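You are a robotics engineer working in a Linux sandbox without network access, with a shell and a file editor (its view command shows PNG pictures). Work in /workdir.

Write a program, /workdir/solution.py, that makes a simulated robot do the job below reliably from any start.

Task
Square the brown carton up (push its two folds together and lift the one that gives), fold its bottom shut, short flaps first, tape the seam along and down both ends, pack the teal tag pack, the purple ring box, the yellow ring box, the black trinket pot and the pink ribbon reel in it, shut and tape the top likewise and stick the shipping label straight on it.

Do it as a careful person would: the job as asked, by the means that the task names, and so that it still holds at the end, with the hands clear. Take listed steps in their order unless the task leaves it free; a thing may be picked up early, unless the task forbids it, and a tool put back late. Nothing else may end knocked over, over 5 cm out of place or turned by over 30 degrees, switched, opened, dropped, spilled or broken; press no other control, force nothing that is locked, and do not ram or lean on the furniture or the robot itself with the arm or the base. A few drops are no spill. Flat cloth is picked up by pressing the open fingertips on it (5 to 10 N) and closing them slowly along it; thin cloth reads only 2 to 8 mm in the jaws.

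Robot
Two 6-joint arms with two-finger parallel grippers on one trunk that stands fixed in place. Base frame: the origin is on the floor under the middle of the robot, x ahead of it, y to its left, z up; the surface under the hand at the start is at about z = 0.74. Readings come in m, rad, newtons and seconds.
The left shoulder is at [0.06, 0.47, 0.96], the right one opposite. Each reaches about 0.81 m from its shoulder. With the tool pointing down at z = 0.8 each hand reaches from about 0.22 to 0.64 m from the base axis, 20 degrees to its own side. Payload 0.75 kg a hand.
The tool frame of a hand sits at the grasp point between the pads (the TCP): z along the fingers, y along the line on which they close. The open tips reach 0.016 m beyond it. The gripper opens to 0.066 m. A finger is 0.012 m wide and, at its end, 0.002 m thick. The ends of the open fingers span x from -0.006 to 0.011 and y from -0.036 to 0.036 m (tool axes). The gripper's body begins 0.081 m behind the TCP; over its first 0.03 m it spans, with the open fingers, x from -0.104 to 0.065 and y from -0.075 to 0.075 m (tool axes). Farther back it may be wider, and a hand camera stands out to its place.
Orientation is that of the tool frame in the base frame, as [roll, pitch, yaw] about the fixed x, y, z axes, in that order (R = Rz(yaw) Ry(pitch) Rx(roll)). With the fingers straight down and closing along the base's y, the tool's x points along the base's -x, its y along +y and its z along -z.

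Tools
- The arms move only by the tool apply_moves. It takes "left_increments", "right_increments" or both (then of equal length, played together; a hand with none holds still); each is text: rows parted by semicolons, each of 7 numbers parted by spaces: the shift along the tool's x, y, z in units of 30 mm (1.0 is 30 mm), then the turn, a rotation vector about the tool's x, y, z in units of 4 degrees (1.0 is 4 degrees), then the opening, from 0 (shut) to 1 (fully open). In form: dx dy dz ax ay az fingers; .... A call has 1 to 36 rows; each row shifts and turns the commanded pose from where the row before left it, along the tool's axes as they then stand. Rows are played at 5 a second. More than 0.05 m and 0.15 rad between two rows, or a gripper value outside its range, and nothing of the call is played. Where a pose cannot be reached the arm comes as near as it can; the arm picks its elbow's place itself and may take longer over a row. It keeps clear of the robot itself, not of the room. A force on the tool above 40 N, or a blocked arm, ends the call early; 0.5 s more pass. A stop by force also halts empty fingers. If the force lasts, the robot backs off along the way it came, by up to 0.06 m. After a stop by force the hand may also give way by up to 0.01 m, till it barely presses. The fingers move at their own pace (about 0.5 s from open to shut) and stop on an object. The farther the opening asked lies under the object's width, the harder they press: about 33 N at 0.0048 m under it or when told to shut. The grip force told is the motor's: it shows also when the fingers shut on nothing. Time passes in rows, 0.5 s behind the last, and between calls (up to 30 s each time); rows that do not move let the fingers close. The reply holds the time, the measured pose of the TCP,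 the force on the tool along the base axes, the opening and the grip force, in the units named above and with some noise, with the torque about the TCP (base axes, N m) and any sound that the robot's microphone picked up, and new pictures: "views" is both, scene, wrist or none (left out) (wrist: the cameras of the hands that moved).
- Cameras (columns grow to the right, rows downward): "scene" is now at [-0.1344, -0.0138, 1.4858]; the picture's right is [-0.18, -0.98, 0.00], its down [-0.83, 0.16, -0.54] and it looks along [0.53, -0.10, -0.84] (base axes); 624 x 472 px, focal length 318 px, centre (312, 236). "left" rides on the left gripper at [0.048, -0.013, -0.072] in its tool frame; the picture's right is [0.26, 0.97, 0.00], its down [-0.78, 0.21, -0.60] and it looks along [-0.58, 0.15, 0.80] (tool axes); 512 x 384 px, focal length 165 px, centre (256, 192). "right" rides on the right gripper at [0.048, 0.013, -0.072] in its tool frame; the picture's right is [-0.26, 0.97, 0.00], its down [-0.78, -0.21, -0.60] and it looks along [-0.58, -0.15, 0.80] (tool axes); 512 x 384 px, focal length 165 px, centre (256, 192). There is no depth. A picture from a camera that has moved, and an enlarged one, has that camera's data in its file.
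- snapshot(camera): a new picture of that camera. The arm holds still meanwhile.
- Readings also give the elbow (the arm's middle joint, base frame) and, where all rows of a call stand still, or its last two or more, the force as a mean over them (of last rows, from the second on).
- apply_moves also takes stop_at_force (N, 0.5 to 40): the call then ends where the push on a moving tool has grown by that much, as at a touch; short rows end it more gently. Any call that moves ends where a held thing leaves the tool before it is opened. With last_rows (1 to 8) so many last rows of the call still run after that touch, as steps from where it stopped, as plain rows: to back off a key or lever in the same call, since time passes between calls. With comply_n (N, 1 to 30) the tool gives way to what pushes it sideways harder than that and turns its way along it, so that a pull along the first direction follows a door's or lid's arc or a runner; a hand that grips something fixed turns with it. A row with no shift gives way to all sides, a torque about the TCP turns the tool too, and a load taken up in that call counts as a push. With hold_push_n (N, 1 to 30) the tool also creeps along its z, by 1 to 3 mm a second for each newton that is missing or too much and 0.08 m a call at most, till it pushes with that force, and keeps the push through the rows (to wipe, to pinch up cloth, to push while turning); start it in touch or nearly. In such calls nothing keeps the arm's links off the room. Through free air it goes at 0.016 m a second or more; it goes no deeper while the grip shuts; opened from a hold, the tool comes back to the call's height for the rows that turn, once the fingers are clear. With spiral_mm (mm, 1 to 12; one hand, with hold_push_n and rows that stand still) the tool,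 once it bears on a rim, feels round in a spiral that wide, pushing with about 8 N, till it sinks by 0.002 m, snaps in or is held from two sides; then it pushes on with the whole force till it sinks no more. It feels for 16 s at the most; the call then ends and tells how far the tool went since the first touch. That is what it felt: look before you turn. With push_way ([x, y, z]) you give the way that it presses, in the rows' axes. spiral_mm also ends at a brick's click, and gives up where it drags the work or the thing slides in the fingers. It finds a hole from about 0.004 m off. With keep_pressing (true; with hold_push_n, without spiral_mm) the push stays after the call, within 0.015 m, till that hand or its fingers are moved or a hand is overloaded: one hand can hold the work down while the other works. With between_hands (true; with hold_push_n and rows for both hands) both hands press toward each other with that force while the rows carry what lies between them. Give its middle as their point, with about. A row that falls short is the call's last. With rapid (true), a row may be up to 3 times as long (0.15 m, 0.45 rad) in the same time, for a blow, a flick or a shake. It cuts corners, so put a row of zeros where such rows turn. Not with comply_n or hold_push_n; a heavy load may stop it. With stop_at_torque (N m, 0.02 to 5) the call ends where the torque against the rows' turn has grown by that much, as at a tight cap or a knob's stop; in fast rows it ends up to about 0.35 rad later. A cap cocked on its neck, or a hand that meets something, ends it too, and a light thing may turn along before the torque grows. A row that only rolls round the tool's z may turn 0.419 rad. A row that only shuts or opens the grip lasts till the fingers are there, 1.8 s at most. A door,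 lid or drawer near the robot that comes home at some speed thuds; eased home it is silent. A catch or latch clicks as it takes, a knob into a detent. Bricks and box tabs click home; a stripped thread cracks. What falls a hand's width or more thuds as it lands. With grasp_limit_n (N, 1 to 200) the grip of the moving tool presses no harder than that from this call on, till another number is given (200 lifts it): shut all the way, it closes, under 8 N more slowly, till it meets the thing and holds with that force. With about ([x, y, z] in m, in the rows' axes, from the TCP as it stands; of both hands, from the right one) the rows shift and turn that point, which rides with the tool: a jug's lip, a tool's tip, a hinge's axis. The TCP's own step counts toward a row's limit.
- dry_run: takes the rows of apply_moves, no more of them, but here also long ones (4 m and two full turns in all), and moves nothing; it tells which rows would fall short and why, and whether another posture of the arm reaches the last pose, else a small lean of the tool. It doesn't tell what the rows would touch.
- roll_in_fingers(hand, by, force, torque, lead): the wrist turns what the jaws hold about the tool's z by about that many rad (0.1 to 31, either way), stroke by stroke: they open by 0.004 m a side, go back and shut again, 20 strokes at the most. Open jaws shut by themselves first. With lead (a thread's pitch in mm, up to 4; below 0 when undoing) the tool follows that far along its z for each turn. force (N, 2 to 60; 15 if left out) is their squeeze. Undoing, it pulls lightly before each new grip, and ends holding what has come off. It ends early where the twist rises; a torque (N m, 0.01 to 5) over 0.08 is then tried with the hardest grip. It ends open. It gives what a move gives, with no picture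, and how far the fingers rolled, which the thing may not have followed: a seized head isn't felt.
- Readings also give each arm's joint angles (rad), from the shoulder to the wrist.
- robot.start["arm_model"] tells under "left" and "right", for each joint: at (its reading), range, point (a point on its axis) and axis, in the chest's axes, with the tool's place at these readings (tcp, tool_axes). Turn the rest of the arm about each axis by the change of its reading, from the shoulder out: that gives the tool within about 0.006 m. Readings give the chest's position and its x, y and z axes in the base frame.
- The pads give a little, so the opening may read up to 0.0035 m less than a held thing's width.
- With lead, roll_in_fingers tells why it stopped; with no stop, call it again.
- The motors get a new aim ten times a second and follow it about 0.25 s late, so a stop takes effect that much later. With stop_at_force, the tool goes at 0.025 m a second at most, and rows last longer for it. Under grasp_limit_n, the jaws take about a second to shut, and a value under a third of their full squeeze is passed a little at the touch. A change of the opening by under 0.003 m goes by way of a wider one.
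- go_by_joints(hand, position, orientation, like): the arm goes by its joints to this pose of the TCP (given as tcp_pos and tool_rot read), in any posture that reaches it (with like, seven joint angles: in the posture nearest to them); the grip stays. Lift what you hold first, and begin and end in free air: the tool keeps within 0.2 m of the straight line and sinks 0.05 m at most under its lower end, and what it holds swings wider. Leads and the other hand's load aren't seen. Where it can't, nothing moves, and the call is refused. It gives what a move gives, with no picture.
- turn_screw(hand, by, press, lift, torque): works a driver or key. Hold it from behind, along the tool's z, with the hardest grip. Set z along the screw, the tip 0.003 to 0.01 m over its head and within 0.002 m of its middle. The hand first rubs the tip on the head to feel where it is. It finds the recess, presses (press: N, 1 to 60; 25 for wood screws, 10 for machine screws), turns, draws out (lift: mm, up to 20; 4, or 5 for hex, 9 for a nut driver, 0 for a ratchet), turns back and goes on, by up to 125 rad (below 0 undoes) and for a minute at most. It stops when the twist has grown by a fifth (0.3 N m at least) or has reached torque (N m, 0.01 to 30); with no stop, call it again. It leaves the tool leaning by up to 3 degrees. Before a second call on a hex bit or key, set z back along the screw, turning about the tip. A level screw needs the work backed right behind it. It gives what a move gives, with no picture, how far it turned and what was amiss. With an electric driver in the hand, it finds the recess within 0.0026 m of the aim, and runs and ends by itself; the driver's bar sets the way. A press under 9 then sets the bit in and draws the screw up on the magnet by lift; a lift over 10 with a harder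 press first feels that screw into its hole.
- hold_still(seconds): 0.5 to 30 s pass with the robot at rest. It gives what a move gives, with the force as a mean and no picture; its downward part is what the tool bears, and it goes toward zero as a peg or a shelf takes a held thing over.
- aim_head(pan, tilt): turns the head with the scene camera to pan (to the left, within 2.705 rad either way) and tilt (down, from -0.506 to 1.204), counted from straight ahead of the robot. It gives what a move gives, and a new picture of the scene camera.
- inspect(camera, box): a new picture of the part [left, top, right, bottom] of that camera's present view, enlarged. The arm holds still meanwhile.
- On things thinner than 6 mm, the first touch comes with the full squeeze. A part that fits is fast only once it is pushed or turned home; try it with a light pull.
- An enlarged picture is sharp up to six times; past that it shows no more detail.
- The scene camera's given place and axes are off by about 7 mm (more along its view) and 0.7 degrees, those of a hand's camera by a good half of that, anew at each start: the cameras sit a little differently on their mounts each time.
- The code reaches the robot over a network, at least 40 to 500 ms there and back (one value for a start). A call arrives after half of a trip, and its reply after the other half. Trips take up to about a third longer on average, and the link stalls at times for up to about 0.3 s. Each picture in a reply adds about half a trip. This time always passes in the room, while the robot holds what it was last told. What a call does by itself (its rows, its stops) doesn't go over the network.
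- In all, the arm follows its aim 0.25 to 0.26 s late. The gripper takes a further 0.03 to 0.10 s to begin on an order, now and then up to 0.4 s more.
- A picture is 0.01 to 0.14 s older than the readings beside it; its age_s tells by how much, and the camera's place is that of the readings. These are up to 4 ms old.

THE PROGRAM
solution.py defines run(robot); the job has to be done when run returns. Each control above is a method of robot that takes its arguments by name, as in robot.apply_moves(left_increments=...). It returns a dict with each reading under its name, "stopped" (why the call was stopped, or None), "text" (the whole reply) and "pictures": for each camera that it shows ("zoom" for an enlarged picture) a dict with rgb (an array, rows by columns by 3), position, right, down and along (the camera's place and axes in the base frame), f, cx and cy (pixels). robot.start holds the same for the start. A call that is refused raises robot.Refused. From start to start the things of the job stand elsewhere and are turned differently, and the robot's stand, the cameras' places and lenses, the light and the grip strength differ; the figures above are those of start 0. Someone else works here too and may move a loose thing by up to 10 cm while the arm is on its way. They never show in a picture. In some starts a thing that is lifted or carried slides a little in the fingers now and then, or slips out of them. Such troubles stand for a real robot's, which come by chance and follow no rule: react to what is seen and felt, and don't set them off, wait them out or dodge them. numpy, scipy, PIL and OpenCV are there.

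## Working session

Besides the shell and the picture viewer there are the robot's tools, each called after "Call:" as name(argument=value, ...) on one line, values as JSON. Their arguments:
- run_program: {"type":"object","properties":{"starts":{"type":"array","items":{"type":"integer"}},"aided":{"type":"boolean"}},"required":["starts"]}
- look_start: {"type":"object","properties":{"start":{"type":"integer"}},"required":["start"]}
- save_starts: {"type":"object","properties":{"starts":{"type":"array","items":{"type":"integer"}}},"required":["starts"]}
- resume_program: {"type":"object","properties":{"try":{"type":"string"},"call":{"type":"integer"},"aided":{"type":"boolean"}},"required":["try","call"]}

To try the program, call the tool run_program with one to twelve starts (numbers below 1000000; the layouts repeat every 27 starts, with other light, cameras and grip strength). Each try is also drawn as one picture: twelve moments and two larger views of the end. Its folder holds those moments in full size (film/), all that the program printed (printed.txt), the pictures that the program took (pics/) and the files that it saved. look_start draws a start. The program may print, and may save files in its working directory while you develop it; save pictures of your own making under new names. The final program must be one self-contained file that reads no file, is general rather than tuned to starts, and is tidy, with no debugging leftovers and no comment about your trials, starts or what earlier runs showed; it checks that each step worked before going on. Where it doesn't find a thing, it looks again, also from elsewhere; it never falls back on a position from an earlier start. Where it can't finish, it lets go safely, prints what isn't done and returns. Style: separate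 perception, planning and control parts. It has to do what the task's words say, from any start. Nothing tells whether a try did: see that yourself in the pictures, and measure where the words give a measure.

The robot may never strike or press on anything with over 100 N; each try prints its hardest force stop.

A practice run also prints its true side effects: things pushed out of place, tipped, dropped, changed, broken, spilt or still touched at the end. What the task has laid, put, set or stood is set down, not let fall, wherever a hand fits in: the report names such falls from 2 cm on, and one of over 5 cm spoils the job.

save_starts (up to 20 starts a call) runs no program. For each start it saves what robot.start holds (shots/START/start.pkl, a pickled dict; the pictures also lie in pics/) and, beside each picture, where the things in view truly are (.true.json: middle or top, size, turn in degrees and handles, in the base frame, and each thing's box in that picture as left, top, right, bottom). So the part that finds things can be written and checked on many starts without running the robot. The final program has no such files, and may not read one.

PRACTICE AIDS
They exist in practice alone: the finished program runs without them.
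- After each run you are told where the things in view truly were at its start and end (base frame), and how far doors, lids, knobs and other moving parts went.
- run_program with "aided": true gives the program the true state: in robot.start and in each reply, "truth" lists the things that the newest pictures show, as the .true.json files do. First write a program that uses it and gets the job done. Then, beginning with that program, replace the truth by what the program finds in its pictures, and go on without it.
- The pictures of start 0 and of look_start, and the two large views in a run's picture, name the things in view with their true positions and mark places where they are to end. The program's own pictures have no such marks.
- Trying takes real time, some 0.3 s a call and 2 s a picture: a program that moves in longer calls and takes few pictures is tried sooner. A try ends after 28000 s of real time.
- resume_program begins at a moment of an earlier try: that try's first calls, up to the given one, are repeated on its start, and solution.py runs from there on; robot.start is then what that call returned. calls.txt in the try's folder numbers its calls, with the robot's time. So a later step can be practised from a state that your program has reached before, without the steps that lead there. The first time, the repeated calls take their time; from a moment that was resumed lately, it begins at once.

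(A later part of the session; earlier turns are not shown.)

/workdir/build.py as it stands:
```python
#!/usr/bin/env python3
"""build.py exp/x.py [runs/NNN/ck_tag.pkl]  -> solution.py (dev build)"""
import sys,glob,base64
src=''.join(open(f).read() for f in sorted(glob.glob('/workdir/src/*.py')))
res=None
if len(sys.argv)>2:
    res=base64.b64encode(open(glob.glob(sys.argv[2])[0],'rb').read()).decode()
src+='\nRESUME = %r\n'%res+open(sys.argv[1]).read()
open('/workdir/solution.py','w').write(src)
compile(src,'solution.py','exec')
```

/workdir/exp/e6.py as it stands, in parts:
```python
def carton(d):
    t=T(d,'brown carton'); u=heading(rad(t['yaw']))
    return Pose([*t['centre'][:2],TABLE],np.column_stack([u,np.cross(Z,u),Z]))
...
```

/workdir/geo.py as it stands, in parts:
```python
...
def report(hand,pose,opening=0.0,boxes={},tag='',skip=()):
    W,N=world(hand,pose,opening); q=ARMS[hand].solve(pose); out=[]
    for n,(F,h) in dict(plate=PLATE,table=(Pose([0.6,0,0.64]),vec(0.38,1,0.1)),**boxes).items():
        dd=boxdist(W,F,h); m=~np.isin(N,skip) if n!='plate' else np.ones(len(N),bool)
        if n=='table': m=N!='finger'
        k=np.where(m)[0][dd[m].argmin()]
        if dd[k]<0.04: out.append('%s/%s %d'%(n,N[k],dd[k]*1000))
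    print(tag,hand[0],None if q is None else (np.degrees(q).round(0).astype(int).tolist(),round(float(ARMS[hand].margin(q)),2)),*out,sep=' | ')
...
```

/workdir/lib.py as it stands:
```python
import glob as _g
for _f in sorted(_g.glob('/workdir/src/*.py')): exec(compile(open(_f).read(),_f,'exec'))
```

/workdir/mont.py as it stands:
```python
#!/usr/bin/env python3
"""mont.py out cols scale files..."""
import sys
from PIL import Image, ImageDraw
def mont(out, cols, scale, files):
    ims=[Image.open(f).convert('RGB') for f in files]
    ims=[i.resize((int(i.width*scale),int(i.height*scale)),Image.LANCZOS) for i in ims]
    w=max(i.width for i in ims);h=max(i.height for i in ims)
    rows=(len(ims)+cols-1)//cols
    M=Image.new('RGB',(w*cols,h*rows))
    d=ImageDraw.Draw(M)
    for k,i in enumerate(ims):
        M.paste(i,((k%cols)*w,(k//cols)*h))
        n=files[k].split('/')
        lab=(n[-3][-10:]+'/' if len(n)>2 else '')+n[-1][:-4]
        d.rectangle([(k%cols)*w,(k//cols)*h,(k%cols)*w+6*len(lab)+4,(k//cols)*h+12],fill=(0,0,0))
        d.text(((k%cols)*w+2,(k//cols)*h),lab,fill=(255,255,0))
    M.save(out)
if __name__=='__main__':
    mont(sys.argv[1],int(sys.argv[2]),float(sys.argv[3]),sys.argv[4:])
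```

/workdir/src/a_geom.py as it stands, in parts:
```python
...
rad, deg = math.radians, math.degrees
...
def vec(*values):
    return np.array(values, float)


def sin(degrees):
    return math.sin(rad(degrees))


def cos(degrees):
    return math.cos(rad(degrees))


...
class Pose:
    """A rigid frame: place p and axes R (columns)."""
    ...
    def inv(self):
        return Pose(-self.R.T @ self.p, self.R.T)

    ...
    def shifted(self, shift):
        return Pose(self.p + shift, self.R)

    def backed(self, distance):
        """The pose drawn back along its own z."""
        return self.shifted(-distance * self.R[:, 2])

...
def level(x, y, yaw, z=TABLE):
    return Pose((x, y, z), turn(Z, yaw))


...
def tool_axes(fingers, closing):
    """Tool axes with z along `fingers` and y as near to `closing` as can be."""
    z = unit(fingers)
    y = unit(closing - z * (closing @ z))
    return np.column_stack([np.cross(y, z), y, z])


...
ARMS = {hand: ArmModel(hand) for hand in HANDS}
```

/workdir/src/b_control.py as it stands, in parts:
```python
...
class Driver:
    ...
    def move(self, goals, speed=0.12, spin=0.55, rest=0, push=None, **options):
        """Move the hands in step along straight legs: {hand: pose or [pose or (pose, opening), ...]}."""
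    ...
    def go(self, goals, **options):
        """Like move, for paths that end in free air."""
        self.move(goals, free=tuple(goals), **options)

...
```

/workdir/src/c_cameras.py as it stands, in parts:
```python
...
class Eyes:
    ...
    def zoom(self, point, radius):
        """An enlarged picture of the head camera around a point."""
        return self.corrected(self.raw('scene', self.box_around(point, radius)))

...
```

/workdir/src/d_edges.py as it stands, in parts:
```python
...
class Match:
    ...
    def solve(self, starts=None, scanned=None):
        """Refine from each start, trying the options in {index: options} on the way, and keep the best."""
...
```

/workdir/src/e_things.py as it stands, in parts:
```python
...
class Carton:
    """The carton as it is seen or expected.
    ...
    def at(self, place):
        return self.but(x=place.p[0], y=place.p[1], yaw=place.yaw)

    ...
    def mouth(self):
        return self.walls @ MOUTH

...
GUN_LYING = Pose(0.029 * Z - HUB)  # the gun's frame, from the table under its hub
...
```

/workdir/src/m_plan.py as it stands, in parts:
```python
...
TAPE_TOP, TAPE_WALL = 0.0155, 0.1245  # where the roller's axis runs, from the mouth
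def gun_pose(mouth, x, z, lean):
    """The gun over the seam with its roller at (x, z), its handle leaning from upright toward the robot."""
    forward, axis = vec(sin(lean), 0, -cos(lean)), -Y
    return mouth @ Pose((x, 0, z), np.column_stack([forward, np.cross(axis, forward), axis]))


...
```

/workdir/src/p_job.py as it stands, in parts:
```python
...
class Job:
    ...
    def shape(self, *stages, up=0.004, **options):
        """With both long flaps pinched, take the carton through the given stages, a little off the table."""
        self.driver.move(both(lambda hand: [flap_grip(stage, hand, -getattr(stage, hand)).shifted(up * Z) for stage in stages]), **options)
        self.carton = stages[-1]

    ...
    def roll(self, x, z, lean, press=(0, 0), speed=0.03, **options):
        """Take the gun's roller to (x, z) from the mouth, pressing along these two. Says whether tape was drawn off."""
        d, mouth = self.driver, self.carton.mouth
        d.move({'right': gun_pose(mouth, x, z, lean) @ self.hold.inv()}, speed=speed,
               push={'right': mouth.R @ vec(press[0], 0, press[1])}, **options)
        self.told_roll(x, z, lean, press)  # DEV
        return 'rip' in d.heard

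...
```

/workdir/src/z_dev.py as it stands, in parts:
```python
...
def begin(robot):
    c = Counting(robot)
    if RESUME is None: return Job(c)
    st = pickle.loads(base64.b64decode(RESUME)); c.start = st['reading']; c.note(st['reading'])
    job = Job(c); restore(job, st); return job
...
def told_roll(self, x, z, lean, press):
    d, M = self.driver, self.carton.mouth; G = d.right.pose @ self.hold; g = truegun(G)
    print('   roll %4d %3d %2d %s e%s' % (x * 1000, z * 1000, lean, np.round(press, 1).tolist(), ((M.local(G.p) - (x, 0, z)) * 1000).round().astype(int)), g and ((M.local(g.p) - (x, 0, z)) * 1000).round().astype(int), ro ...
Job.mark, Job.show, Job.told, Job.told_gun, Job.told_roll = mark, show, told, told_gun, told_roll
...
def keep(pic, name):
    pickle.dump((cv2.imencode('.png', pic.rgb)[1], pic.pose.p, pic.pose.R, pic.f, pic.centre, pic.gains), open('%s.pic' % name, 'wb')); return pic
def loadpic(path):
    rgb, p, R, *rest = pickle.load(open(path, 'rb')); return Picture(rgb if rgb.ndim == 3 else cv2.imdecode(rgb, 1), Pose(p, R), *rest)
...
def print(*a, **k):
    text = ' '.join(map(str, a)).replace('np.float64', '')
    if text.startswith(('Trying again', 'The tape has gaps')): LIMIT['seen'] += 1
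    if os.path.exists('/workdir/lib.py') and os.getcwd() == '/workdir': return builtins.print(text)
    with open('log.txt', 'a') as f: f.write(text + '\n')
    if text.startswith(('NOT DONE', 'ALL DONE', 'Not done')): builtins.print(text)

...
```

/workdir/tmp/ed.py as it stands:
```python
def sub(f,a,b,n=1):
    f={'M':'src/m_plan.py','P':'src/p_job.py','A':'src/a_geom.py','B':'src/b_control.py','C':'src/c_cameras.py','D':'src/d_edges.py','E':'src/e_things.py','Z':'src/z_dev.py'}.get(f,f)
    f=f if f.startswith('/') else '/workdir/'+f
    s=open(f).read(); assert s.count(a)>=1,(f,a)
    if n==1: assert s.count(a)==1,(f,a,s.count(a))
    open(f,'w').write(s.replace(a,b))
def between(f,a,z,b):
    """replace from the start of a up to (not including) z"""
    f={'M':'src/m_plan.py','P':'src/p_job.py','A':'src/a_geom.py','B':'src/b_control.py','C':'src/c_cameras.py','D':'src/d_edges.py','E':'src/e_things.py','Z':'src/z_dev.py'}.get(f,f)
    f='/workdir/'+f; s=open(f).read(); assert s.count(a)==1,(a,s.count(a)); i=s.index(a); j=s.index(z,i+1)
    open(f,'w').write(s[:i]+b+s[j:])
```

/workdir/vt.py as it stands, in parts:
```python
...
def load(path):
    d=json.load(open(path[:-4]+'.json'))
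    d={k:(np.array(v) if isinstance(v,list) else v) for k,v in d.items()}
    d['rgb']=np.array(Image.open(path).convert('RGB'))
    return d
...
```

View /workdir/tmp/m.png

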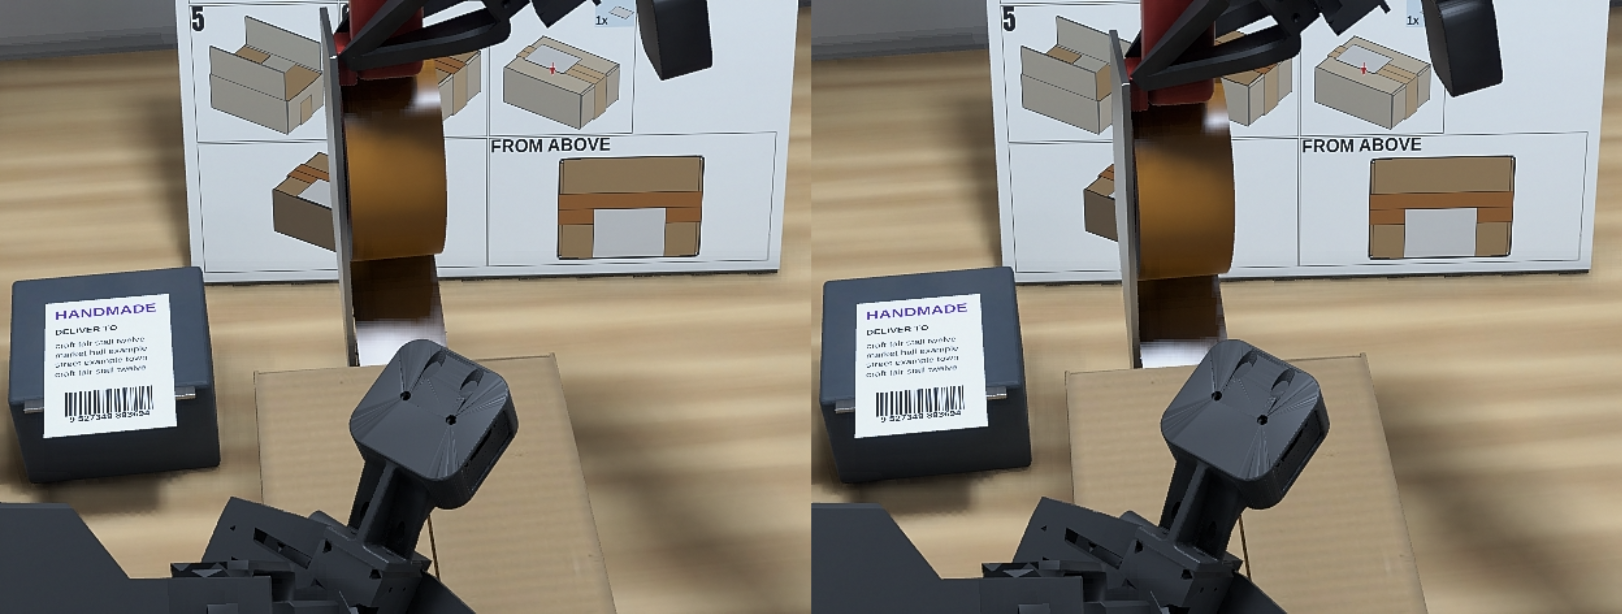

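```bash
cd /workdir && ls runs/072_start2/v0*.jpg | tail -22 | tr '\n' ' '; ls runs/073_start2/film; ./py <<'EOF'
ims=[loadpic('/workdir/runs/072_start2/p0220.pic').rgb, cv2.imread('/workdir/runs/073_start2/film/'+sorted(os.listdir('/workdir/runs/073_start2/film'))[-1])[...,::-1]]
ims=[cv2.resize(i,(int(i.shape[1]*640/i.shape[0]),640)) for i in ims]
cv2.imwrite('/workdir/tmp/m.png',np.hstack(ims)[...,::-1])
EOF
ls runs/00[3-9]*/pics | grep -i zoom | head -20
```

```text
runs/072_start2/v0125_30.jpg runs/072_start2/v0127_31.jpg runs/072_start2/v0141_32.jpg runs/072_start2/v0143_33.jpg runs/072_start2/v0157_34.jpg runs/072_start2/v0159_35.jpg runs/072_start2/v0173_36.jpg runs/072_start2/v0175_37.jpg runs/072_start2/v0189_38.jpg runs/072_start2/v0191_39.jpg runs/072_start2/v0212_40.jpg runs/072_start2/v0212_41.jpg runs/072_start2/v0213_42.jpg runs/072_start2/v0215_43.jpg runs/072_start2/v0220_44.jpg runs/072_start2/v0238_45.jpg runs/072_start2/v0240_46.jpg runs/072_start2/v0253_47.jpg runs/072_start2/v0253_48.jpg runs/072_start2/v0254_49.jpg runs/072_start2/v0256_50.jpg runs/072_start2/v0261_51.jpg 00_0s.png
01_27s.png
02_55s.png
03_81s.png
04_108s.png
05_137s.png
06_171s.png
07_218s.png
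08_279s.png
09_347s.png
10_414s.png
11_503s.png
004_zoom.json
004_zoom.png
005_zoom.json
005_zoom.png
006_zoom.json
006_zoom.png
007_zoom.json
007_zoom.png
008_zoom.json
008_zoom.png
009_zoom.json
009_zoom.png
010_zoom.json
010_zoom.png
011_zoom.json
011_zoom.png
012_zoom.json
012_zoom.png
004_zoom.json
004_zoom.png
```

View /workdir/tmp/m.png

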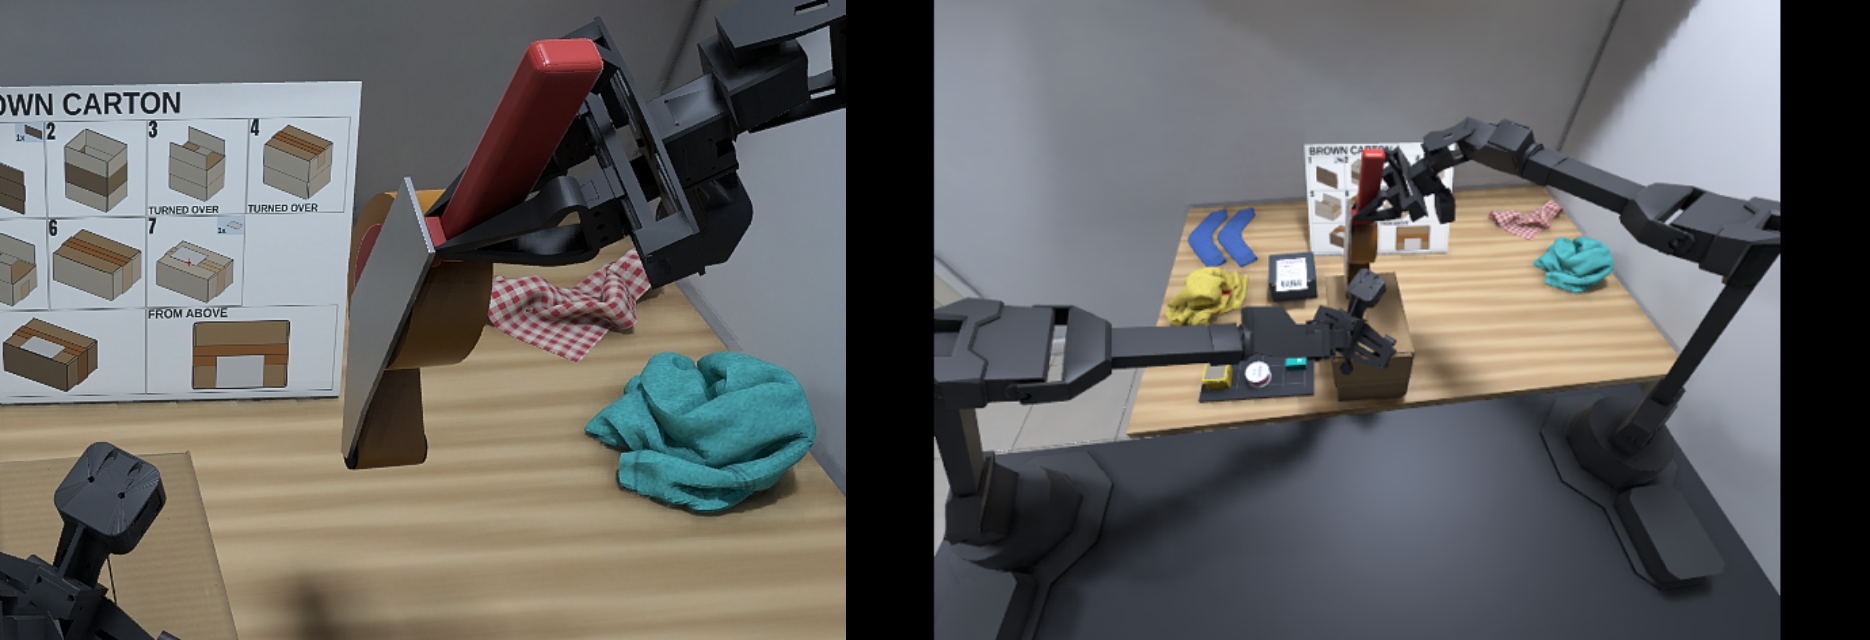

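```bash
cd /workdir && ls runs/072_start2/pics | sed -n '1,200p' | grep png | tail -32 | tr '\n' ' '; python3 mont.py tmp/m.png 3 1.0 runs/072_start2/v0213_42.jpg runs/072_start2/v0215_43.jpg runs/003*/pics/004_zoom.png
```

```text
063_zoom.png 074_zoom.png 079_zoom.png 092_zoom.png 097_zoom.png 110_zoom.png 113_zoom.png 121_zoom.png 124_zoom.png 132_zoom.png 135_zoom.png 151_zoom.png 152_zoom.png 155_zoom.png 170_zoom.png 173_zoom.png 188_zoom.png 191_zoom.png 206_zoom.png 208_zoom.png 224_zoom.png 226_zoom.png 249_zoom.png 250_zoom.png 253_right.png 258_zoom.png 278_zoom.png 280_zoom.png 295_zoom.png 296_zoom.png 298_right.png 303_zoom.png 
```

View /workdir/tmp/m.png

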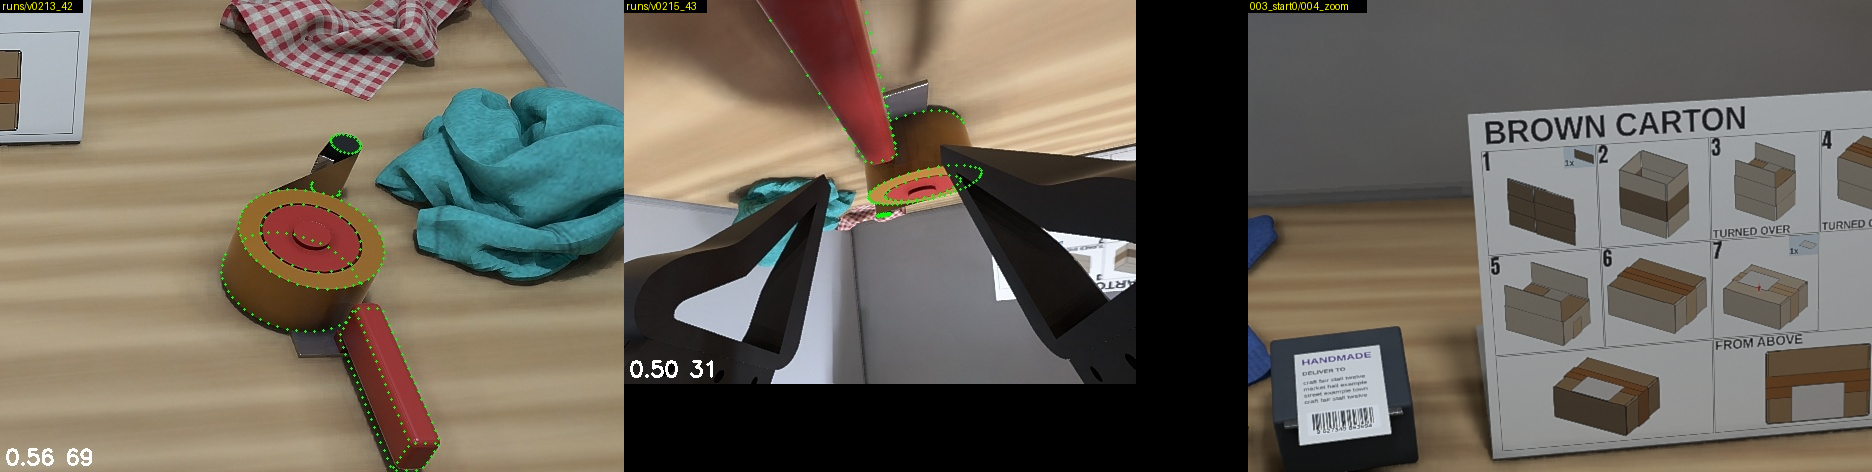

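```bash
cd /workdir && python3 - <<'EOF'
import sys; sys.path.insert(0,'/workdir/tmp')
from ed import *
sub('Z',"'F', d.right.force.round(1), g and","'F', d.right.force.round(1), 'M', d.reading['right_moment'], g and")
EOF
cat > exp/x.py <<'EOF'
def run(robot):
    job = begin(robot); d = job.driver; mouth = job.carton.mouth; top, wall = TAPE_TOP, TAPE_WALL
    P = lambda x, z, l: gun_pose(mouth, x, z, l) @ job.hold.inv()
    d.go({'right': [P(0.1, 0.05, 5).shifted(-0.1 * Y), P(0.1, 0.04, 2)]})
    # threshold on the top: go back and forth, ever lower
    for z in (0.024, 0.021, 0.019, 0.017, 0.015, 0.013, 0.011):
        job.roll(0.09, 0.03, 2)
        job.roll(0.08, z, 2)
        job.roll(0.04, z, 2)
        if 'rip' in d.heard: break
        job.roll(0.04, 0.03, 2)
    job.roll(0.04, 0.035, 2)
    d.go({'right': [P(0.145, 0.03, 2), P(0.145, -0.045, -3)]}, speed=0.06)
    for z, speed, deep in ((-0.045, 0.1, 0.02), (-0.035, 0.1, 0.02), (-0.045, 0.2, 0.02), (-0.035, 0.2, 0.02), (-0.02, 0.2, 0.02), (-0.045, 0.24, 0.035), (-0.035, 0.24, 0.035), (-0.02, 0.24, 0.035)):
        job.roll(0.15, z, -3)
        d.move({'right': [P(wall - deep, z, -3), P(wall - deep, z, -3), P(0.14, z, -3)]}, speed=speed)
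        print('dab', z, speed, deep, d.heard); job.told_roll(0.14, z, -3, (0, 0))
    print('ALL DONE')
EOF
./build.py exp/x.py runs/072_start2/ck_0220gun.pkl
```

```text
(no output)
```

Call:
resume_program(try="072_start2", call=220, aided=true)

```text
start 2: the program ran to its end; ended at 529 s after 46 calls; force stops 0; side effects: carton back bottom is still touched; carton front bottom is still touched; tape gun is still touched; picture: runs/074_start2/film.png
truly, at the start (base frame, m): teal tag pack middle [0.377, 0.068, 0.76], turned 177.0 degrees; brown carton inside top [0.423, -0.145, 0.818], turned -116.0 degrees; purple ring box middle [0.435, 0.236, 0.768], turned 177.0 degrees; yellow ring box middle [0.335, 0.241, 0.768], turned 177.0 degrees; black trinket pot middle [0.431, 0.149, 0.771], turned 177.0 degrees; pink ribbon reel middle [0.331, 0.154, 0.761], turned 177.0 degrees; shipping label middle [0.59, 0.075, 0.815], turned -90.0 degrees; brown carton front bottom flap middle [0.383, -0.126, 0.742], turned to 0.0 degrees (shut 90.0, open 0.0); brown carton back bottom flap middle [0.317, -0.261, 0.751], turned to 0.0 degrees (shut 90.0, open 0.0); brown carton left bottom flap middle [0.402, -0.096, 0.748], turned to 0.0 degrees (shut 90.0, open 0.0); brown carton back wall middle [0.393, -0.297, 0.751], turned to 178.0 degrees (shut 90.0, open 0.0); brown carton left wall middle [0.474, -0.131, 0.748], turned to 2.0 degrees (shut 90.0, open 0.0); brown carton front top flap middle [0.534, -0.199, 0.742], turned to 0.0 degrees (shut 90.0, open 0.0); brown carton left top flap middle [0.545, -0.166, 0.748], turned to 0.0 degrees (shut 90.0, open 0.0); brown carton back top flap middle [0.468, -0.334, 0.751], turned to 0.0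 degrees (shut 90.0, open 0.0); black work board middle [0.381, 0.154, 0.744], turned 177.0 degrees
truly, at the end (base frame, m): brown carton middle [0.368, -0.01, 0.86], turned 179.0 degrees; teal tag pack middle [0.377, 0.072, 0.76], turned 177.0 degrees; brown carton inside top [0.367, -0.087, 0.9], turned 179.0 degrees; yellow ring box middle [0.336, 0.245, 0.768], turned 177.0 degrees; pink ribbon reel middle [0.331, 0.158, 0.761], turned 177.0 degrees; shipping label middle [0.59, 0.075, 0.815], turned -90.0 degrees; brown carton right bottom flap middle [0.291, -0.086, 0.902], turned to 90.0 degrees (shut 90.0, open 0.0); brown carton right wall middle [0.253, -0.085, 0.86], turned to 88.4 degrees (shut 90.0, open 0.0); red tape gun middle [0.568, -0.08, 1.004], turned 91.0 degrees; brown carton back bottom flap middle [0.362, -0.125, 0.906], turned to 90.3 degrees (shut 90.0, open 0.0); brown carton front bottom flap middle [0.368, -0.048, 0.905], turned to 90.3 degrees (shut 90.0, open 0.0); brown carton back wall middle [0.362, -0.164, 0.861], turned to 91.6 degrees (shut 90.0, open 0.0); brown carton right top flap middle [0.253, -0.086, 0.781], turned to -0.1 degrees (shut 90.0, open 0.0); brown carton left bottom flap middle [0.439, -0.087, 0.902], turned to 90.0 degrees (shut 90.0, open 0.0); brown carton left wall middle [0.477, -0.089, 0.861], turned to 88.4 degrees (shut 90.0, open 0.0); brown carton left top flap middle [0.477, -0.09, 0.781], turned to -0.8 degrees (shut 90.0, open 0.0)
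truly, parts that move: brown carton front bottom flap turns from 90 (shut) to 0 (open) degrees: 0 at the start, 0 to 90.3 on the way, 90.3 at the end; brown carton back bottom flap turns from 90 (shut) to 0 (open) degrees: 0 at the start, 0 to 90.3 on the way, 90.3 at the end; brown carton left bottom flap turns from 90 (shut) to 0 (open) degrees: 0 at the start, 0 to 90 on the way, 90 at the end; brown carton back wall turns from 90 (shut) to 0 (open) degrees: 178 at the start, 91.6 to 178 on the way, 91.6 at the end; brown carton left wall turns from 90 (shut) to 0 (open) degrees: 2 at the start, 2 to 88.4 on the way, 88.4 at the end; brown carton front top flap turns from 90 (shut) to 0 (open) degrees: 0 at the start, 0 to 0 on the way, 0 at the end; brown carton left top flap turns from 90 (shut) to 0 (open) degrees: 0 at the start, -0.8 to 0 on the way, -0.8 at the end; brown carton back top flap turns from 90 (shut) to 0 (open) degrees: 0 at the start, 0 to 0 on the way, 0 at the end
ALL DONE
```

```bash
cd /workdir && cat runs/074_start2/log.txt
```

```text
   roll   90  30  2 [0, 0] e[ 2  0 -6] [-1  2 -6] 21.9  F [ 8.   4.9 -2.4] M [-0.07, 0.19, 0.03] lean 1
   roll   80  24  2 [0, 0] e[ 2  0 -6] [ 0  2 -6] 21.9  F [ 7.8  4.  -1.9] M [-0.03, 0.19, 0.02] lean 1
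   roll   40  24  2 [0, 0] e[ 2  0 -6] [ 2  2 -7] 21.9  F [ 7.4  3.  -2.8] M [-0.07, 0.14, 0.04] lean 2
   roll   40  30  2 [0, 0] e[ 0 -1 -4] [-2  2 -5] 21.9  F [-0.3 -0.6 -7.1] M [0.08, 0.06, 0.01] lean 1
   roll   90  30  2 [0, 0] e[ 2 -2 -2] [ 1  1 -2] 21.9  F [-7.1 -3.3 -7.1] M [0.04, 0.06, -0.02] lean 2
   roll   80  21  2 [0, 0] e[ 3  0 -7] [ 1  3 -7] 21.9  F [ 7.8  4.  -1.4] M [-0.06, 0.16, 0.01] lean 1
   roll   40  21  2 [0, 0] e[ 3  0 -5] [ 1  2 -4] 21.9  F [ 7.2  3.7 -2.6] M [0.0, 0.13, 0.07] lean 1
   roll   40  30  2 [0, 0] e[ 2 -1 -4] [-1  1 -3] 21.9  F [-0.6 -1.3 -7.1] M [0.12, 0.06, 0.03] lean 1
   roll   90  30  2 [0, 0] e[ 3 -3 -4] [ 0  2 -4] 21.9  F [-7.3 -4.6 -7.2] M [0.12, 0.05, 0.0] lean 1
   roll   80  19  2 [0, 0] e[ 5  1 -4] [ 4  5 -4] 21.9  F [ 8.1  3.2 -1.4] M [-0.1, 0.16, 0.03] lean 2
   roll   40  19  2 [0, 0] e[ 4  1 -5] [ 1  7 -4] 21.9  F [ 6.   4.6 -2.5] M [-0.06, 0.14, 0.04] lean 1
   roll   40  30  2 [0, 0] e[ 1 -1 -5] [-2  3 -5] 21.9  F [-0.7 -1.  -7.3] M [0.06, 0.06, -0.05] lean 1
   roll   90  30  2 [0, 0] e[ 2 -2 -3] [ 0  1 -4] 21.9  F [-6.8 -2.5 -7.3] M [0.09, 0.06, -0.01] lean 1
   roll   80  17  2 [0, 0] e[ 4  1 -3] [ 2  7 -3] 21.9  F [ 7.5  3.8 -0.7] M [-0.09, 0.15, -0.01] lean 1
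   roll   40  17  2 [0, 0] e[ 5  1 -3] [ 1  7 -2] 21.9  F [ 5.9  3.1 -1.3] M [-0.08, 0.17, 0.03] lean 1
   roll   40  30  2 [0, 0] e[ 1 -2 -7] [-2  1 -7] 21.9  F [ 0.5  0.3 -7.1] M [0.04, 0.12, 0.03] lean 1
   roll   90  30  2 [0, 0] e[ 2 -2 -3] [-1  1 -3] 21.9  F [-7.7 -3.7 -7. ] M [0.11, 0.08, -0.01] lean 1
   roll   80  15  2 [0, 0] e[ 5  0 -1] [2 5 0] 21.9  F [7.9 3.9 0.5] M [-0.11, 0.15, 0.02] lean 1
   roll   40  15  2 [0, 0] e[ 6  2 -1] [5 5 0] 21.9  F [6.1 3.4 0.4] M [-0.09, 0.2, 0.04] lean 2
   roll   40  30  2 [0, 0] e[ 1 -2 -7] [ 0  0 -6] 21.9  F [ 0.9  0.9 -6.7] M [0.04, 0.16, 0.05] lean 1
   roll   90  30  2 [0, 0] e[ 2 -1 -4] [-2  2 -3] 21.9  F [-6.9 -3.8 -7.1] M [0.09, 0.03, 0.0] lean 1
   roll   80  13  2 [0, 0] e[6 3 1] [5 7 1] 21.9  F [8.1 3.2 1.5] M [-0.15, 0.17, 0.03] lean 2
   roll   40  13  2 [0, 0] e[6 2 2] [4 5 1] 21.9  F [5.5 2.7 0.9] M [-0.09, 0.14, -0.02] lean 2
   roll   40  30  2 [0, 0] e[ 2  0 -2] [-1  2 -3] 21.9  F [-1.7 -1.8 -6.4] M [0.1, 0.06, 0.0] lean 1
   roll   90  30  2 [0, 0] e[ 1 -1 -3] [ 0  2 -2] 21.9  F [-7.6 -3.8 -6.5] M [0.11, 0.07, -0.01] lean 1
   roll   80  11  2 [0, 0] e[6 0 3] [2 6 4] 21.9 rip F [7.  3.8 1.9] M [-0.19, 0.17, 0.06] lean 1
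   roll   40  11  2 [0, 0] e[6 3 3] [3 4 3] 21.9 rip F [5.6 2.2 2.3] M [-0.1, 0.19, 0.06] lean 2
   roll   40  35  2 [0, 0] e[ 2 -1 -1] [ 1  1 -1] 21.9  F [-2.6 -2.8 -7.4] M [0.13, 0.05, 0.04] lean 2
  #250 heard: snap
   roll  150 -45 -3 [0, 0] e[-1 -1 -1] [-2  5 -1] 21.9  F [-10.1  -3.9  -6.1] M [-0.01, 0.02, -0.02] lean -4
dab -0.045 0.1 0.02 
   roll  140 -45 -3 [0, 0] e[-2  0 -3] [ 1  7 -5] 21.8  F [-9.8 -3.5 -5.3] M [0.11, 0.03, 0.02] lean -2
   roll  150 -35 -3 [0, 0] e[-2  0 -2] [ 0 10 -5] 22.0  F [-9.9 -5.4 -6.1] M [0.09, 0.05, -0.01] lean -2
dab -0.035 0.1 0.02 
   roll  140 -35 -3 [0, 0] e[ 1 -2 -4] [ 3  9 -6] 22.1  F [-9.3 -4.  -6.5] M [0.07, 0.05, 0.03] lean -2
   roll  150 -45 -3 [0, 0] e[-1  1 -2] [ 2  8 -5] 21.9  F [-8.3 -3.  -5.8] M [0.06, 0.02, 0.01] lean -2
dab -0.045 0.2 0.02 
   roll  140 -45 -3 [0, 0] e[-4 -1 -5] [ 1 12 -9] 22.0  F [-7.2 -4.3 -6.3] M [0.07, 0.07, 0.02] lean -2
   roll  150 -35 -3 [0, 0] e[-4 -1 -3] [ 0 14 -7] 21.9  F [-10.6  -5.1  -7.2] M [0.08, 0.03, 0.02] lean -2
dab -0.035 0.2 0.02 
   roll  140 -35 -3 [0, 0] e[-1  0 -2] [ 2 16 -6] 22.0  F [-7.9 -4.  -6.5] M [0.08, 0.05, 0.03] lean -2
   roll  150 -20 -3 [0, 0] e[-1  0 -2] [ -1  12 -12] 21.8  F [-10.7  -4.7  -6.8] M [0.09, 0.04, 0.03] lean -3
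dab -0.02 0.2 0.02 
   roll  140 -20 -3 [0, 0] e[-1 -1 -6] [  2  14 -17] 22.0  F [-8.  -4.1 -6.5] M [0.07, 0.04, 0.04] lean -2
   roll  150 -45 -3 [0, 0] e[-1  0 -3] [  1  13 -14] 22.0  F [-1.1 -0.5 -2.6] M [-0.09, 0.12, 0.02] lean -2
dab -0.045 0.24 0.035 
   roll  140 -45 -3 [0, 0] e[ 0  0 -6] [  5  22 -18] 22.1  F [-8.9 -3.7 -5.9] M [0.07, 0.06, 0.05] lean -2
   roll  150 -35 -3 [0, 0] e[ 0 -1 -3] [  3  21 -17] 22.1  F [-9.9 -4.8 -6.4] M [0.07, 0.03, 0.01] lean -2
dab -0.035 0.24 0.035 
   roll  140 -35 -3 [0, 0] e[-1 -2 -2] [  5  27 -19] 22.3  F [-7.8 -3.9 -6.6] M [0.06, 0.04, 0.01] lean -1
   roll  150 -20 -3 [0, 0] e[ 0  0 -2] [  6  28 -19] 22.2  F [-9.5 -4.5 -7.1] M [0.03, 0.03, -0.01] lean -1
dab -0.02 0.24 0.035 
   roll  140 -20 -3 [0, 0] e[ 4 -1 -4] [ 12  33 -21] 22.5  F [-8.9 -4.3 -5.5] M [0.04, 0.05, 0.02] lean -0
ALL DONE
```

```bash
cd /workdir
cat > exp/x.py <<'EOF'
def run(robot):
    job = begin(robot); d = job.driver; mouth = job.carton.mouth; top, wall = TAPE_TOP, TAPE_WALL
    P = lambda x, z, l: gun_pose(mouth, x, z, l) @ job.hold.inv()
    d.go({'right': [P(0.1, 0.05, 5).shifted(-0.1 * Y), P(0.075, 0.03, 0)]})
    job.roll(0.075, top, 0, (0, -5))
    job.roll(0.095, top, -2, (0, -5))
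    job.roll(0.112, top - 0.001, -4, (0, -5))
    job.roll(0.121, 0.008, -6, (-2, -4))
    job.roll(wall, -0.002, -8, (-5, -1))
    for z in (-0.012, -0.022, -0.032, -0.042, -0.052):
        job.roll(wall, z, -10, (-6.5, 0))
    for z in (-0.03, -0.005):
        job.roll(wall, z, -8, (-3, 0))
    for spot in ((wall + 0.003, 0, -3), (wall + 0.001, top + 0.01, 2), (0.095, top + 0.01, 2)):
        job.roll(*spot)
    keep(job.eyes.zoom(mouth.at(0.05, 0, 0.05), 0.15), 'far')
    print('ALL DONE')
EOF
./build.py exp/x.py runs/072_start2/ck_0220gun.pkl
```

```text
(no output)
```

Call:
resume_program(try="072_start2", call=220, aided=true)

```text
start 2: the program ran to its end; ended at 474 s after 17 calls; force stops 0; side effects: carton back bottom is still touched; carton front bottom is still touched; tape gun is still touched; picture: runs/075_start2/film.png
truly, at the start (base frame, m): teal tag pack middle [0.377, 0.068, 0.76], turned 177.0 degrees; brown carton inside top [0.423, -0.145, 0.818], turned -116.0 degrees; purple ring box middle [0.435, 0.236, 0.768], turned 177.0 degrees; yellow ring box middle [0.335, 0.241, 0.768], turned 177.0 degrees; black trinket pot middle [0.431, 0.149, 0.771], turned 177.0 degrees; pink ribbon reel middle [0.331, 0.154, 0.761], turned 177.0 degrees; shipping label middle [0.59, 0.075, 0.815], turned -90.0 degrees; brown carton front bottom flap middle [0.383, -0.126, 0.742], turned to 0.0 degrees (shut 90.0, open 0.0); brown carton back bottom flap middle [0.317, -0.261, 0.751], turned to 0.0 degrees (shut 90.0, open 0.0); brown carton left bottom flap middle [0.402, -0.096, 0.748], turned to 0.0 degrees (shut 90.0, open 0.0); brown carton back wall middle [0.393, -0.297, 0.751], turned to 178.0 degrees (shut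 90.0, open 0.0); brown carton left wall middle [0.474, -0.131, 0.748], turned to 2.0 degrees (shut 90.0, open 0.0); brown carton front top flap middle [0.534, -0.199, 0.742], turned to 0.0 degrees (shut 90.0, open 0.0); brown carton left top flap middle [0.545, -0.166, 0.748], turned to 0.0 degrees (shut 90.0, open 0.0); brown carton back top flap middle [0.468, -0.334, 0.751], turned to 0.0 degrees (shut 90.0, open 0.0); black work board middle [0.381, 0.154, 0.744], turned 177.0 degrees
truly, at the end (base frame, m): brown carton middle [0.368, -0.01, 0.86], turned 179.0 degrees; teal tag pack middle [0.377, 0.072, 0.76], turned 177.0 degrees; brown carton inside top [0.367, -0.087, 0.9], turned 179.0 degrees; yellow ring box middle [0.336, 0.245, 0.768], turned 177.0 degrees; pink ribbon reel middle [0.331, 0.158, 0.761], turned 177.0 degrees; shipping label middle [0.59, 0.075, 0.815], turned -90.0 degrees; brown carton right bottom flap middle [0.291, -0.086, 0.902], turned to 90.0 degrees (shut 90.0, open 0.0); red tape gun middle [0.511, -0.086, 1.064], turned 25.0 degrees; brown carton right wall middle [0.253, -0.085, 0.86], turned to 88.4 degrees (shut 90.0, open 0.0); brown carton back bottom flap middle [0.362, -0.125, 0.906], turned to 90.3 degrees (shut 90.0, open 0.0); brown carton front bottom flap middle [0.368, -0.048, 0.905], turned to 90.3 degrees (shut 90.0, open 0.0); brown carton back wall middle [0.362, -0.164, 0.861], turned to 91.6 degrees (shut 90.0, open 0.0); brown carton right top flap middle [0.253, -0.086, 0.78], turned to -0.1 degrees (shut 90.0, open 0.0); brown carton left bottom flap middle [0.439, -0.087, 0.902], turned to 90.0 degrees (shut 90.0, open 0.0); brown carton left wall middle [0.477, -0.089, 0.861], turned to 88.4 degrees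 (shut 90.0, open 0.0); brown carton left top flap middle [0.477, -0.09, 0.781], turned to -0.8 degrees (shut 90.0, open 0.0)
truly, parts that move: brown carton front bottom flap turns from 90 (shut) to 0 (open) degrees: 0 at the start, 0 to 90.3 on the way, 90.3 at the end; brown carton back bottom flap turns from 90 (shut) to 0 (open) degrees: 0 at the start, 0 to 90.3 on the way, 90.3 at the end; brown carton left bottom flap turns from 90 (shut) to 0 (open) degrees: 0 at the start, 0 to 90 on the way, 90 at the end; brown carton back wall turns from 90 (shut) to 0 (open) degrees: 178 at the start, 91.6 to 178 on the way, 91.6 at the end; brown carton left wall turns from 90 (shut) to 0 (open) degrees: 2 at the start, 2 to 88.4 on the way, 88.4 at the end; brown carton front top flap turns from 90 (shut) to 0 (open) degrees: 0 at the start, 0 to 0 on the way, 0 at the end; brown carton left top flap turns from 90 (shut) to 0 (open) degrees: 0 at the start, -0.8 to 0 on the way, -0.8 at the end; brown carton back top flap turns from 90 (shut) to 0 (open) degrees: 0 at the start, 0 to 0 on the way, 0 at the end
ALL DONE
```

```bash
cd /workdir && cat runs/075_start2/log.txt
```

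```text
   roll   75  15  0 [0, -5] e[ 3 -3 -1] [ 1 -1 -1] 21.9 rip F [4.  2.9 1.3] M [-0.18, 0.34, 0.04] lean -0
   roll   95  15 -2 [0, -5] e[ 1  0 -3] [-3  3 -1] 21.9  F [-7.  -2.2 -0.9] M [0.03, 0.4, 0.0] lean -3
   roll  112  14 -4 [0, -5] e[ 6 -4 -4] [ 2 -3 -3] 22.0 rip F [-7.1 -3.3 -3.8] M [0.11, -0.17, -0.01] lean -5
   roll  121   8 -6 [-2, -4] e[ 5 -5 -8] [ 3  0 -8] 21.8  F [-7.  -3.9 -6.4] M [0.07, -0.38, -0.01] lean -7
   roll  124  -2 -8 [-5, -1] e[-4  0 -3] [ 1  3 -5] 22.5 rip F [-5.4 -3.7 -6.5] M [-0.14, -0.66, -0.03] lean -7
   roll  124 -12 -10 [-6.5, 0.0] e[-11   5   0] [ 1  7 -6] 22.8  F [-3.  -2.4 -5.2] M [-0.06, -0.64, 0.01] lean -7
   roll  124 -22 -10 [-6.5, 0.0] e[-11   6  -7] [  2   8 -14] 22.8  F [12.7  5.4 -2.7] M [-0.08, -0.39, 0.03] lean -8
   roll  124 -32 -10 [-6.5, 0.0] e[-11   6  -9] [  0   8 -14] 22.8  F [13.2  5.7 -3.1] M [-0.08, -0.28, 0.0] lean -9
   roll  124 -42 -10 [-6.5, 0.0] e[-11   5  -9] [  2   6 -15] 22.8  F [14.4  5.3 -2.8] M [-0.08, -0.34, -0.02] lean -8
   roll  124 -52 -10 [-6.5, 0.0] e[-12   5 -10] [  2   9 -16] 22.8  F [14.4  4.8 -2.3] M [-0.1, -0.29, 0.03] lean -8
  #232 heard: snap
   roll  124 -30 -8 [-3, 0] e[ -5   0 -11] [  0  11 -14] 22.1 snap F [11.9  4.1 -2.2] M [0.06, -0.23, -0.05] lean -8
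   roll  124  -5 -8 [-3, 0] e[-5  3 -2] [ 1 11 -6] 22.1  F [-8.3 -4.9 -6.5] M [0.06, -0.17, 0.0] lean -7
   roll  127   0 -3 [0, 0] e[ 4 -2 -8] [  9  13 -12] 22.4  F [11.4  6.4 -1.9] M [0.02, 0.18, 0.05] lean -2
   roll  125  25  2 [0, 0] e[ 3 -1 -8] [  6   7 -11] 22.4  F [ 9.7  3.8 -0.7] M [-0.05, 0.17, 0.01] lean 3
   roll   95  25  2 [0, 0] e[ 5 -3 -8] [  8   9 -11] 22.4  F [ 8.4  3.9 -1.2] M [-0.05, 0.19, 0.02] lean 3
ALL DONE
```

```bash
cd /workdir
./py <<'EOF'
import geo
st=ck('072_start2/ck_0220gun'); J=st['job']; A=ARMS['right']
for gun in (J['gun'], level(.459,-.503,rad(-5)), level(.525,-.425,0), level(.57,-.6,rad(10)), level(.53,-.45,rad(-15))):
  for al,x in ((25,-.228),(30,-.228)):
    G=Pose((x,.033,0.002),tool_axes(vec(cos(al),0,-sin(al)),Y))
    geo.report('right',gun@GUN_LYING@G,0.066,tag='%s %d'%(gun.p[:2],al))
G=Pose((-.228,.033,0.002),tool_axes(vec(cos(25),0,-sin(25)),Y)); hold=G.inv()
for c in (Carton('upended',.365,-.095,0),Carton('upended',.345,-.14,0),Carton('upright',.385,-.14,0)):
  M=c.mouth; q=None; print(c.stance,c.x,c.y)
  for x,z,l in ((.14,-.05,3),(.1245,-.05,3),(.1245,-.005,3),(.125,.025,12),(.095,.0155,8),(.0,.0155,10),(-.1,.0155,15),(-.125,.0155,45),(-.1245,-.003,57),(-.1245,-.048,57),(-.1245,-.048,35)):
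    P=gun_pose(M,x,z,l)@G; q=A.solve(P,q); print('  ',x,z,l,None if q is None else np.degrees(q).round(), np.linalg.norm(P.backed(.2).p-A.shoulder).round(3))
import json,glob
t=json.load(open(glob.glob('/workdir/shots/2/pics/*scene.true.json')[0])) if glob.glob('/workdir/shots/2/pics/*scene.true.json') else None
print([x for x in (t if isinstance(t,list) else t.get('things',t)) if 'gun' in str(x)][:1] if t else None)
EOF
```

```text
[ 0.5174 -0.505 ] 25 r ([-11, 42, 155, -5, -82, -2], 0.29) plate/wrist 5 table/cube 5
[ 0.5174 -0.505 ] 30 r ([-11, 37, 155, -4, -72, -1], 0.29) plate/wrist 22 table/cube 13
[ 0.459 -0.503] 25 r ([-19, 51, 164, -13, -99, -8], 0.03) plate/wrist -12 table/cube 5
[ 0.459 -0.503] 30 r ([-18, 44, 165, -11, -88, -6], 0.13) plate/wrist -8 table/cube 13
[ 0.525 -0.425] 25 r ([7, 42, 154, 6, -81, 2], 0.31) plate/wrist 5 table/cube 5
[ 0.525 -0.425] 30 r ([6, 36, 154, 6, -71, 1], 0.31) plate/wrist 25 table/cube 13
[ 0.57 -0.6 ] 25 r ([-44, 40, 128, -59, -59, 11], 0.46) table/cube 5
[ 0.57 -0.6 ] 30 r ([-43, 38, 128, -61, -52, 15], 0.51) table/cube 13
[ 0.53 -0.45] 25 r ([23, 40, 150, 36, -73, 7], 0.38) plate/wrist 5 table/cube 5
[ 0.53 -0.45] 30 r ([22, 36, 150, 35, -65, 4], 0.38) plate/wrist 25 table/cube 13
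upended 0.365 -0.095
   0.14 -0.05 3 None 0.62
   0.1245 -0.05 3 None 0.609
   0.1245 -0.005 3 None 0.633
   0.125 0.025 12 None 0.606
   0.095 0.0155 8 [ 38.  34.  26.  15.  99. 131.] 0.601
   0.0 0.0155 10 [ 47.   9.  66.  10.  81. 136.] 0.539
   -0.1 0.0155 15 [ 66.  -7.  86.  -2.  73. 152.] 0.483
   -0.125 0.0155 45 [107. -11. 107. -50.  73. 197.] 0.407
   -0.1245 -0.003 57 [117.  -3. 115. -63.  78. 213.] 0.376
   -0.1245 -0.048 57 [117.   1. 120. -65.  74. 221.] 0.355
   -0.1245 -0.048 35 [ 95. -12. 113. -40.  60. 192.] 0.383
upended 0.345 -0.14
   0.14 -0.05 3 [ 29.  33.  41.  20.  91. 122.] 0.586
   0.1245 -0.05 3 [ 30.  28.  48.  20.  88. 121.] 0.574
   0.1245 -0.005 3 [ 30.  35.  28.  20. 101. 126.] 0.599
   0.125 0.025 12 [ 34.  19.  49.  14.  88. 124.] 0.574
   0.095 0.0155 8 [ 34.  18.  52.  16.  89. 125.] 0.568
   0.0 0.0155 10 [ 45.  -1.  78.  11.  79. 133.] 0.506
   -0.1 0.0155 15 [ 65. -16.  95.  -2.  73. 152.] 0.452
   -0.125 0.0155 45 [113. -17. 113. -50.  79. 201.] 0.381
   -0.1245 -0.003 57 [124.  -8. 120. -61.  83. 217.] 0.351
   -0.1245 -0.048 57 [124.  -4. 126. -62.  79. 225.] 0.329
   -0.1245 -0.048 35 [101. -20. 120. -41.  64. 196.] 0.353
upright 0.385 -0.14
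   0.14 -0.05 3 [ 27.  40.  42.  21.  84. 117.] 0.584
   0.1245 -0.05 3 [ 28.  35.  50.  21.  80. 116.] 0.571
   0.1245 -0.005 3 [ 28.  38.  37.  21.  91. 120.] 0.591
   0.125 0.025 12 [ 32.  23.  58.  16.  77. 118.] 0.557
   0.095 0.0155 8 [ 32.  22.  60.  17.  79. 119.] 0.552
   0.0 0.0155 10 [ 40.   3.  87.  14.  67. 125.] 0.48
   -0.1 0.0155 15 [ 58. -14. 106.   2.  59. 144.] 0.41
   -0.125 0.0155 45 [105. -17. 127. -55.  64. 208.] 0.323
   -0.1245 -0.003 57 [117.  -5. 132. -67.  71. 228.] 0.299
   -0.1245 -0.048 57 [117.   2. 135. -70.  67. 238.] 0.284
   -0.1245 -0.048 35 [ 92. -17. 131. -46.  47. 201.] 0.303
[]
```

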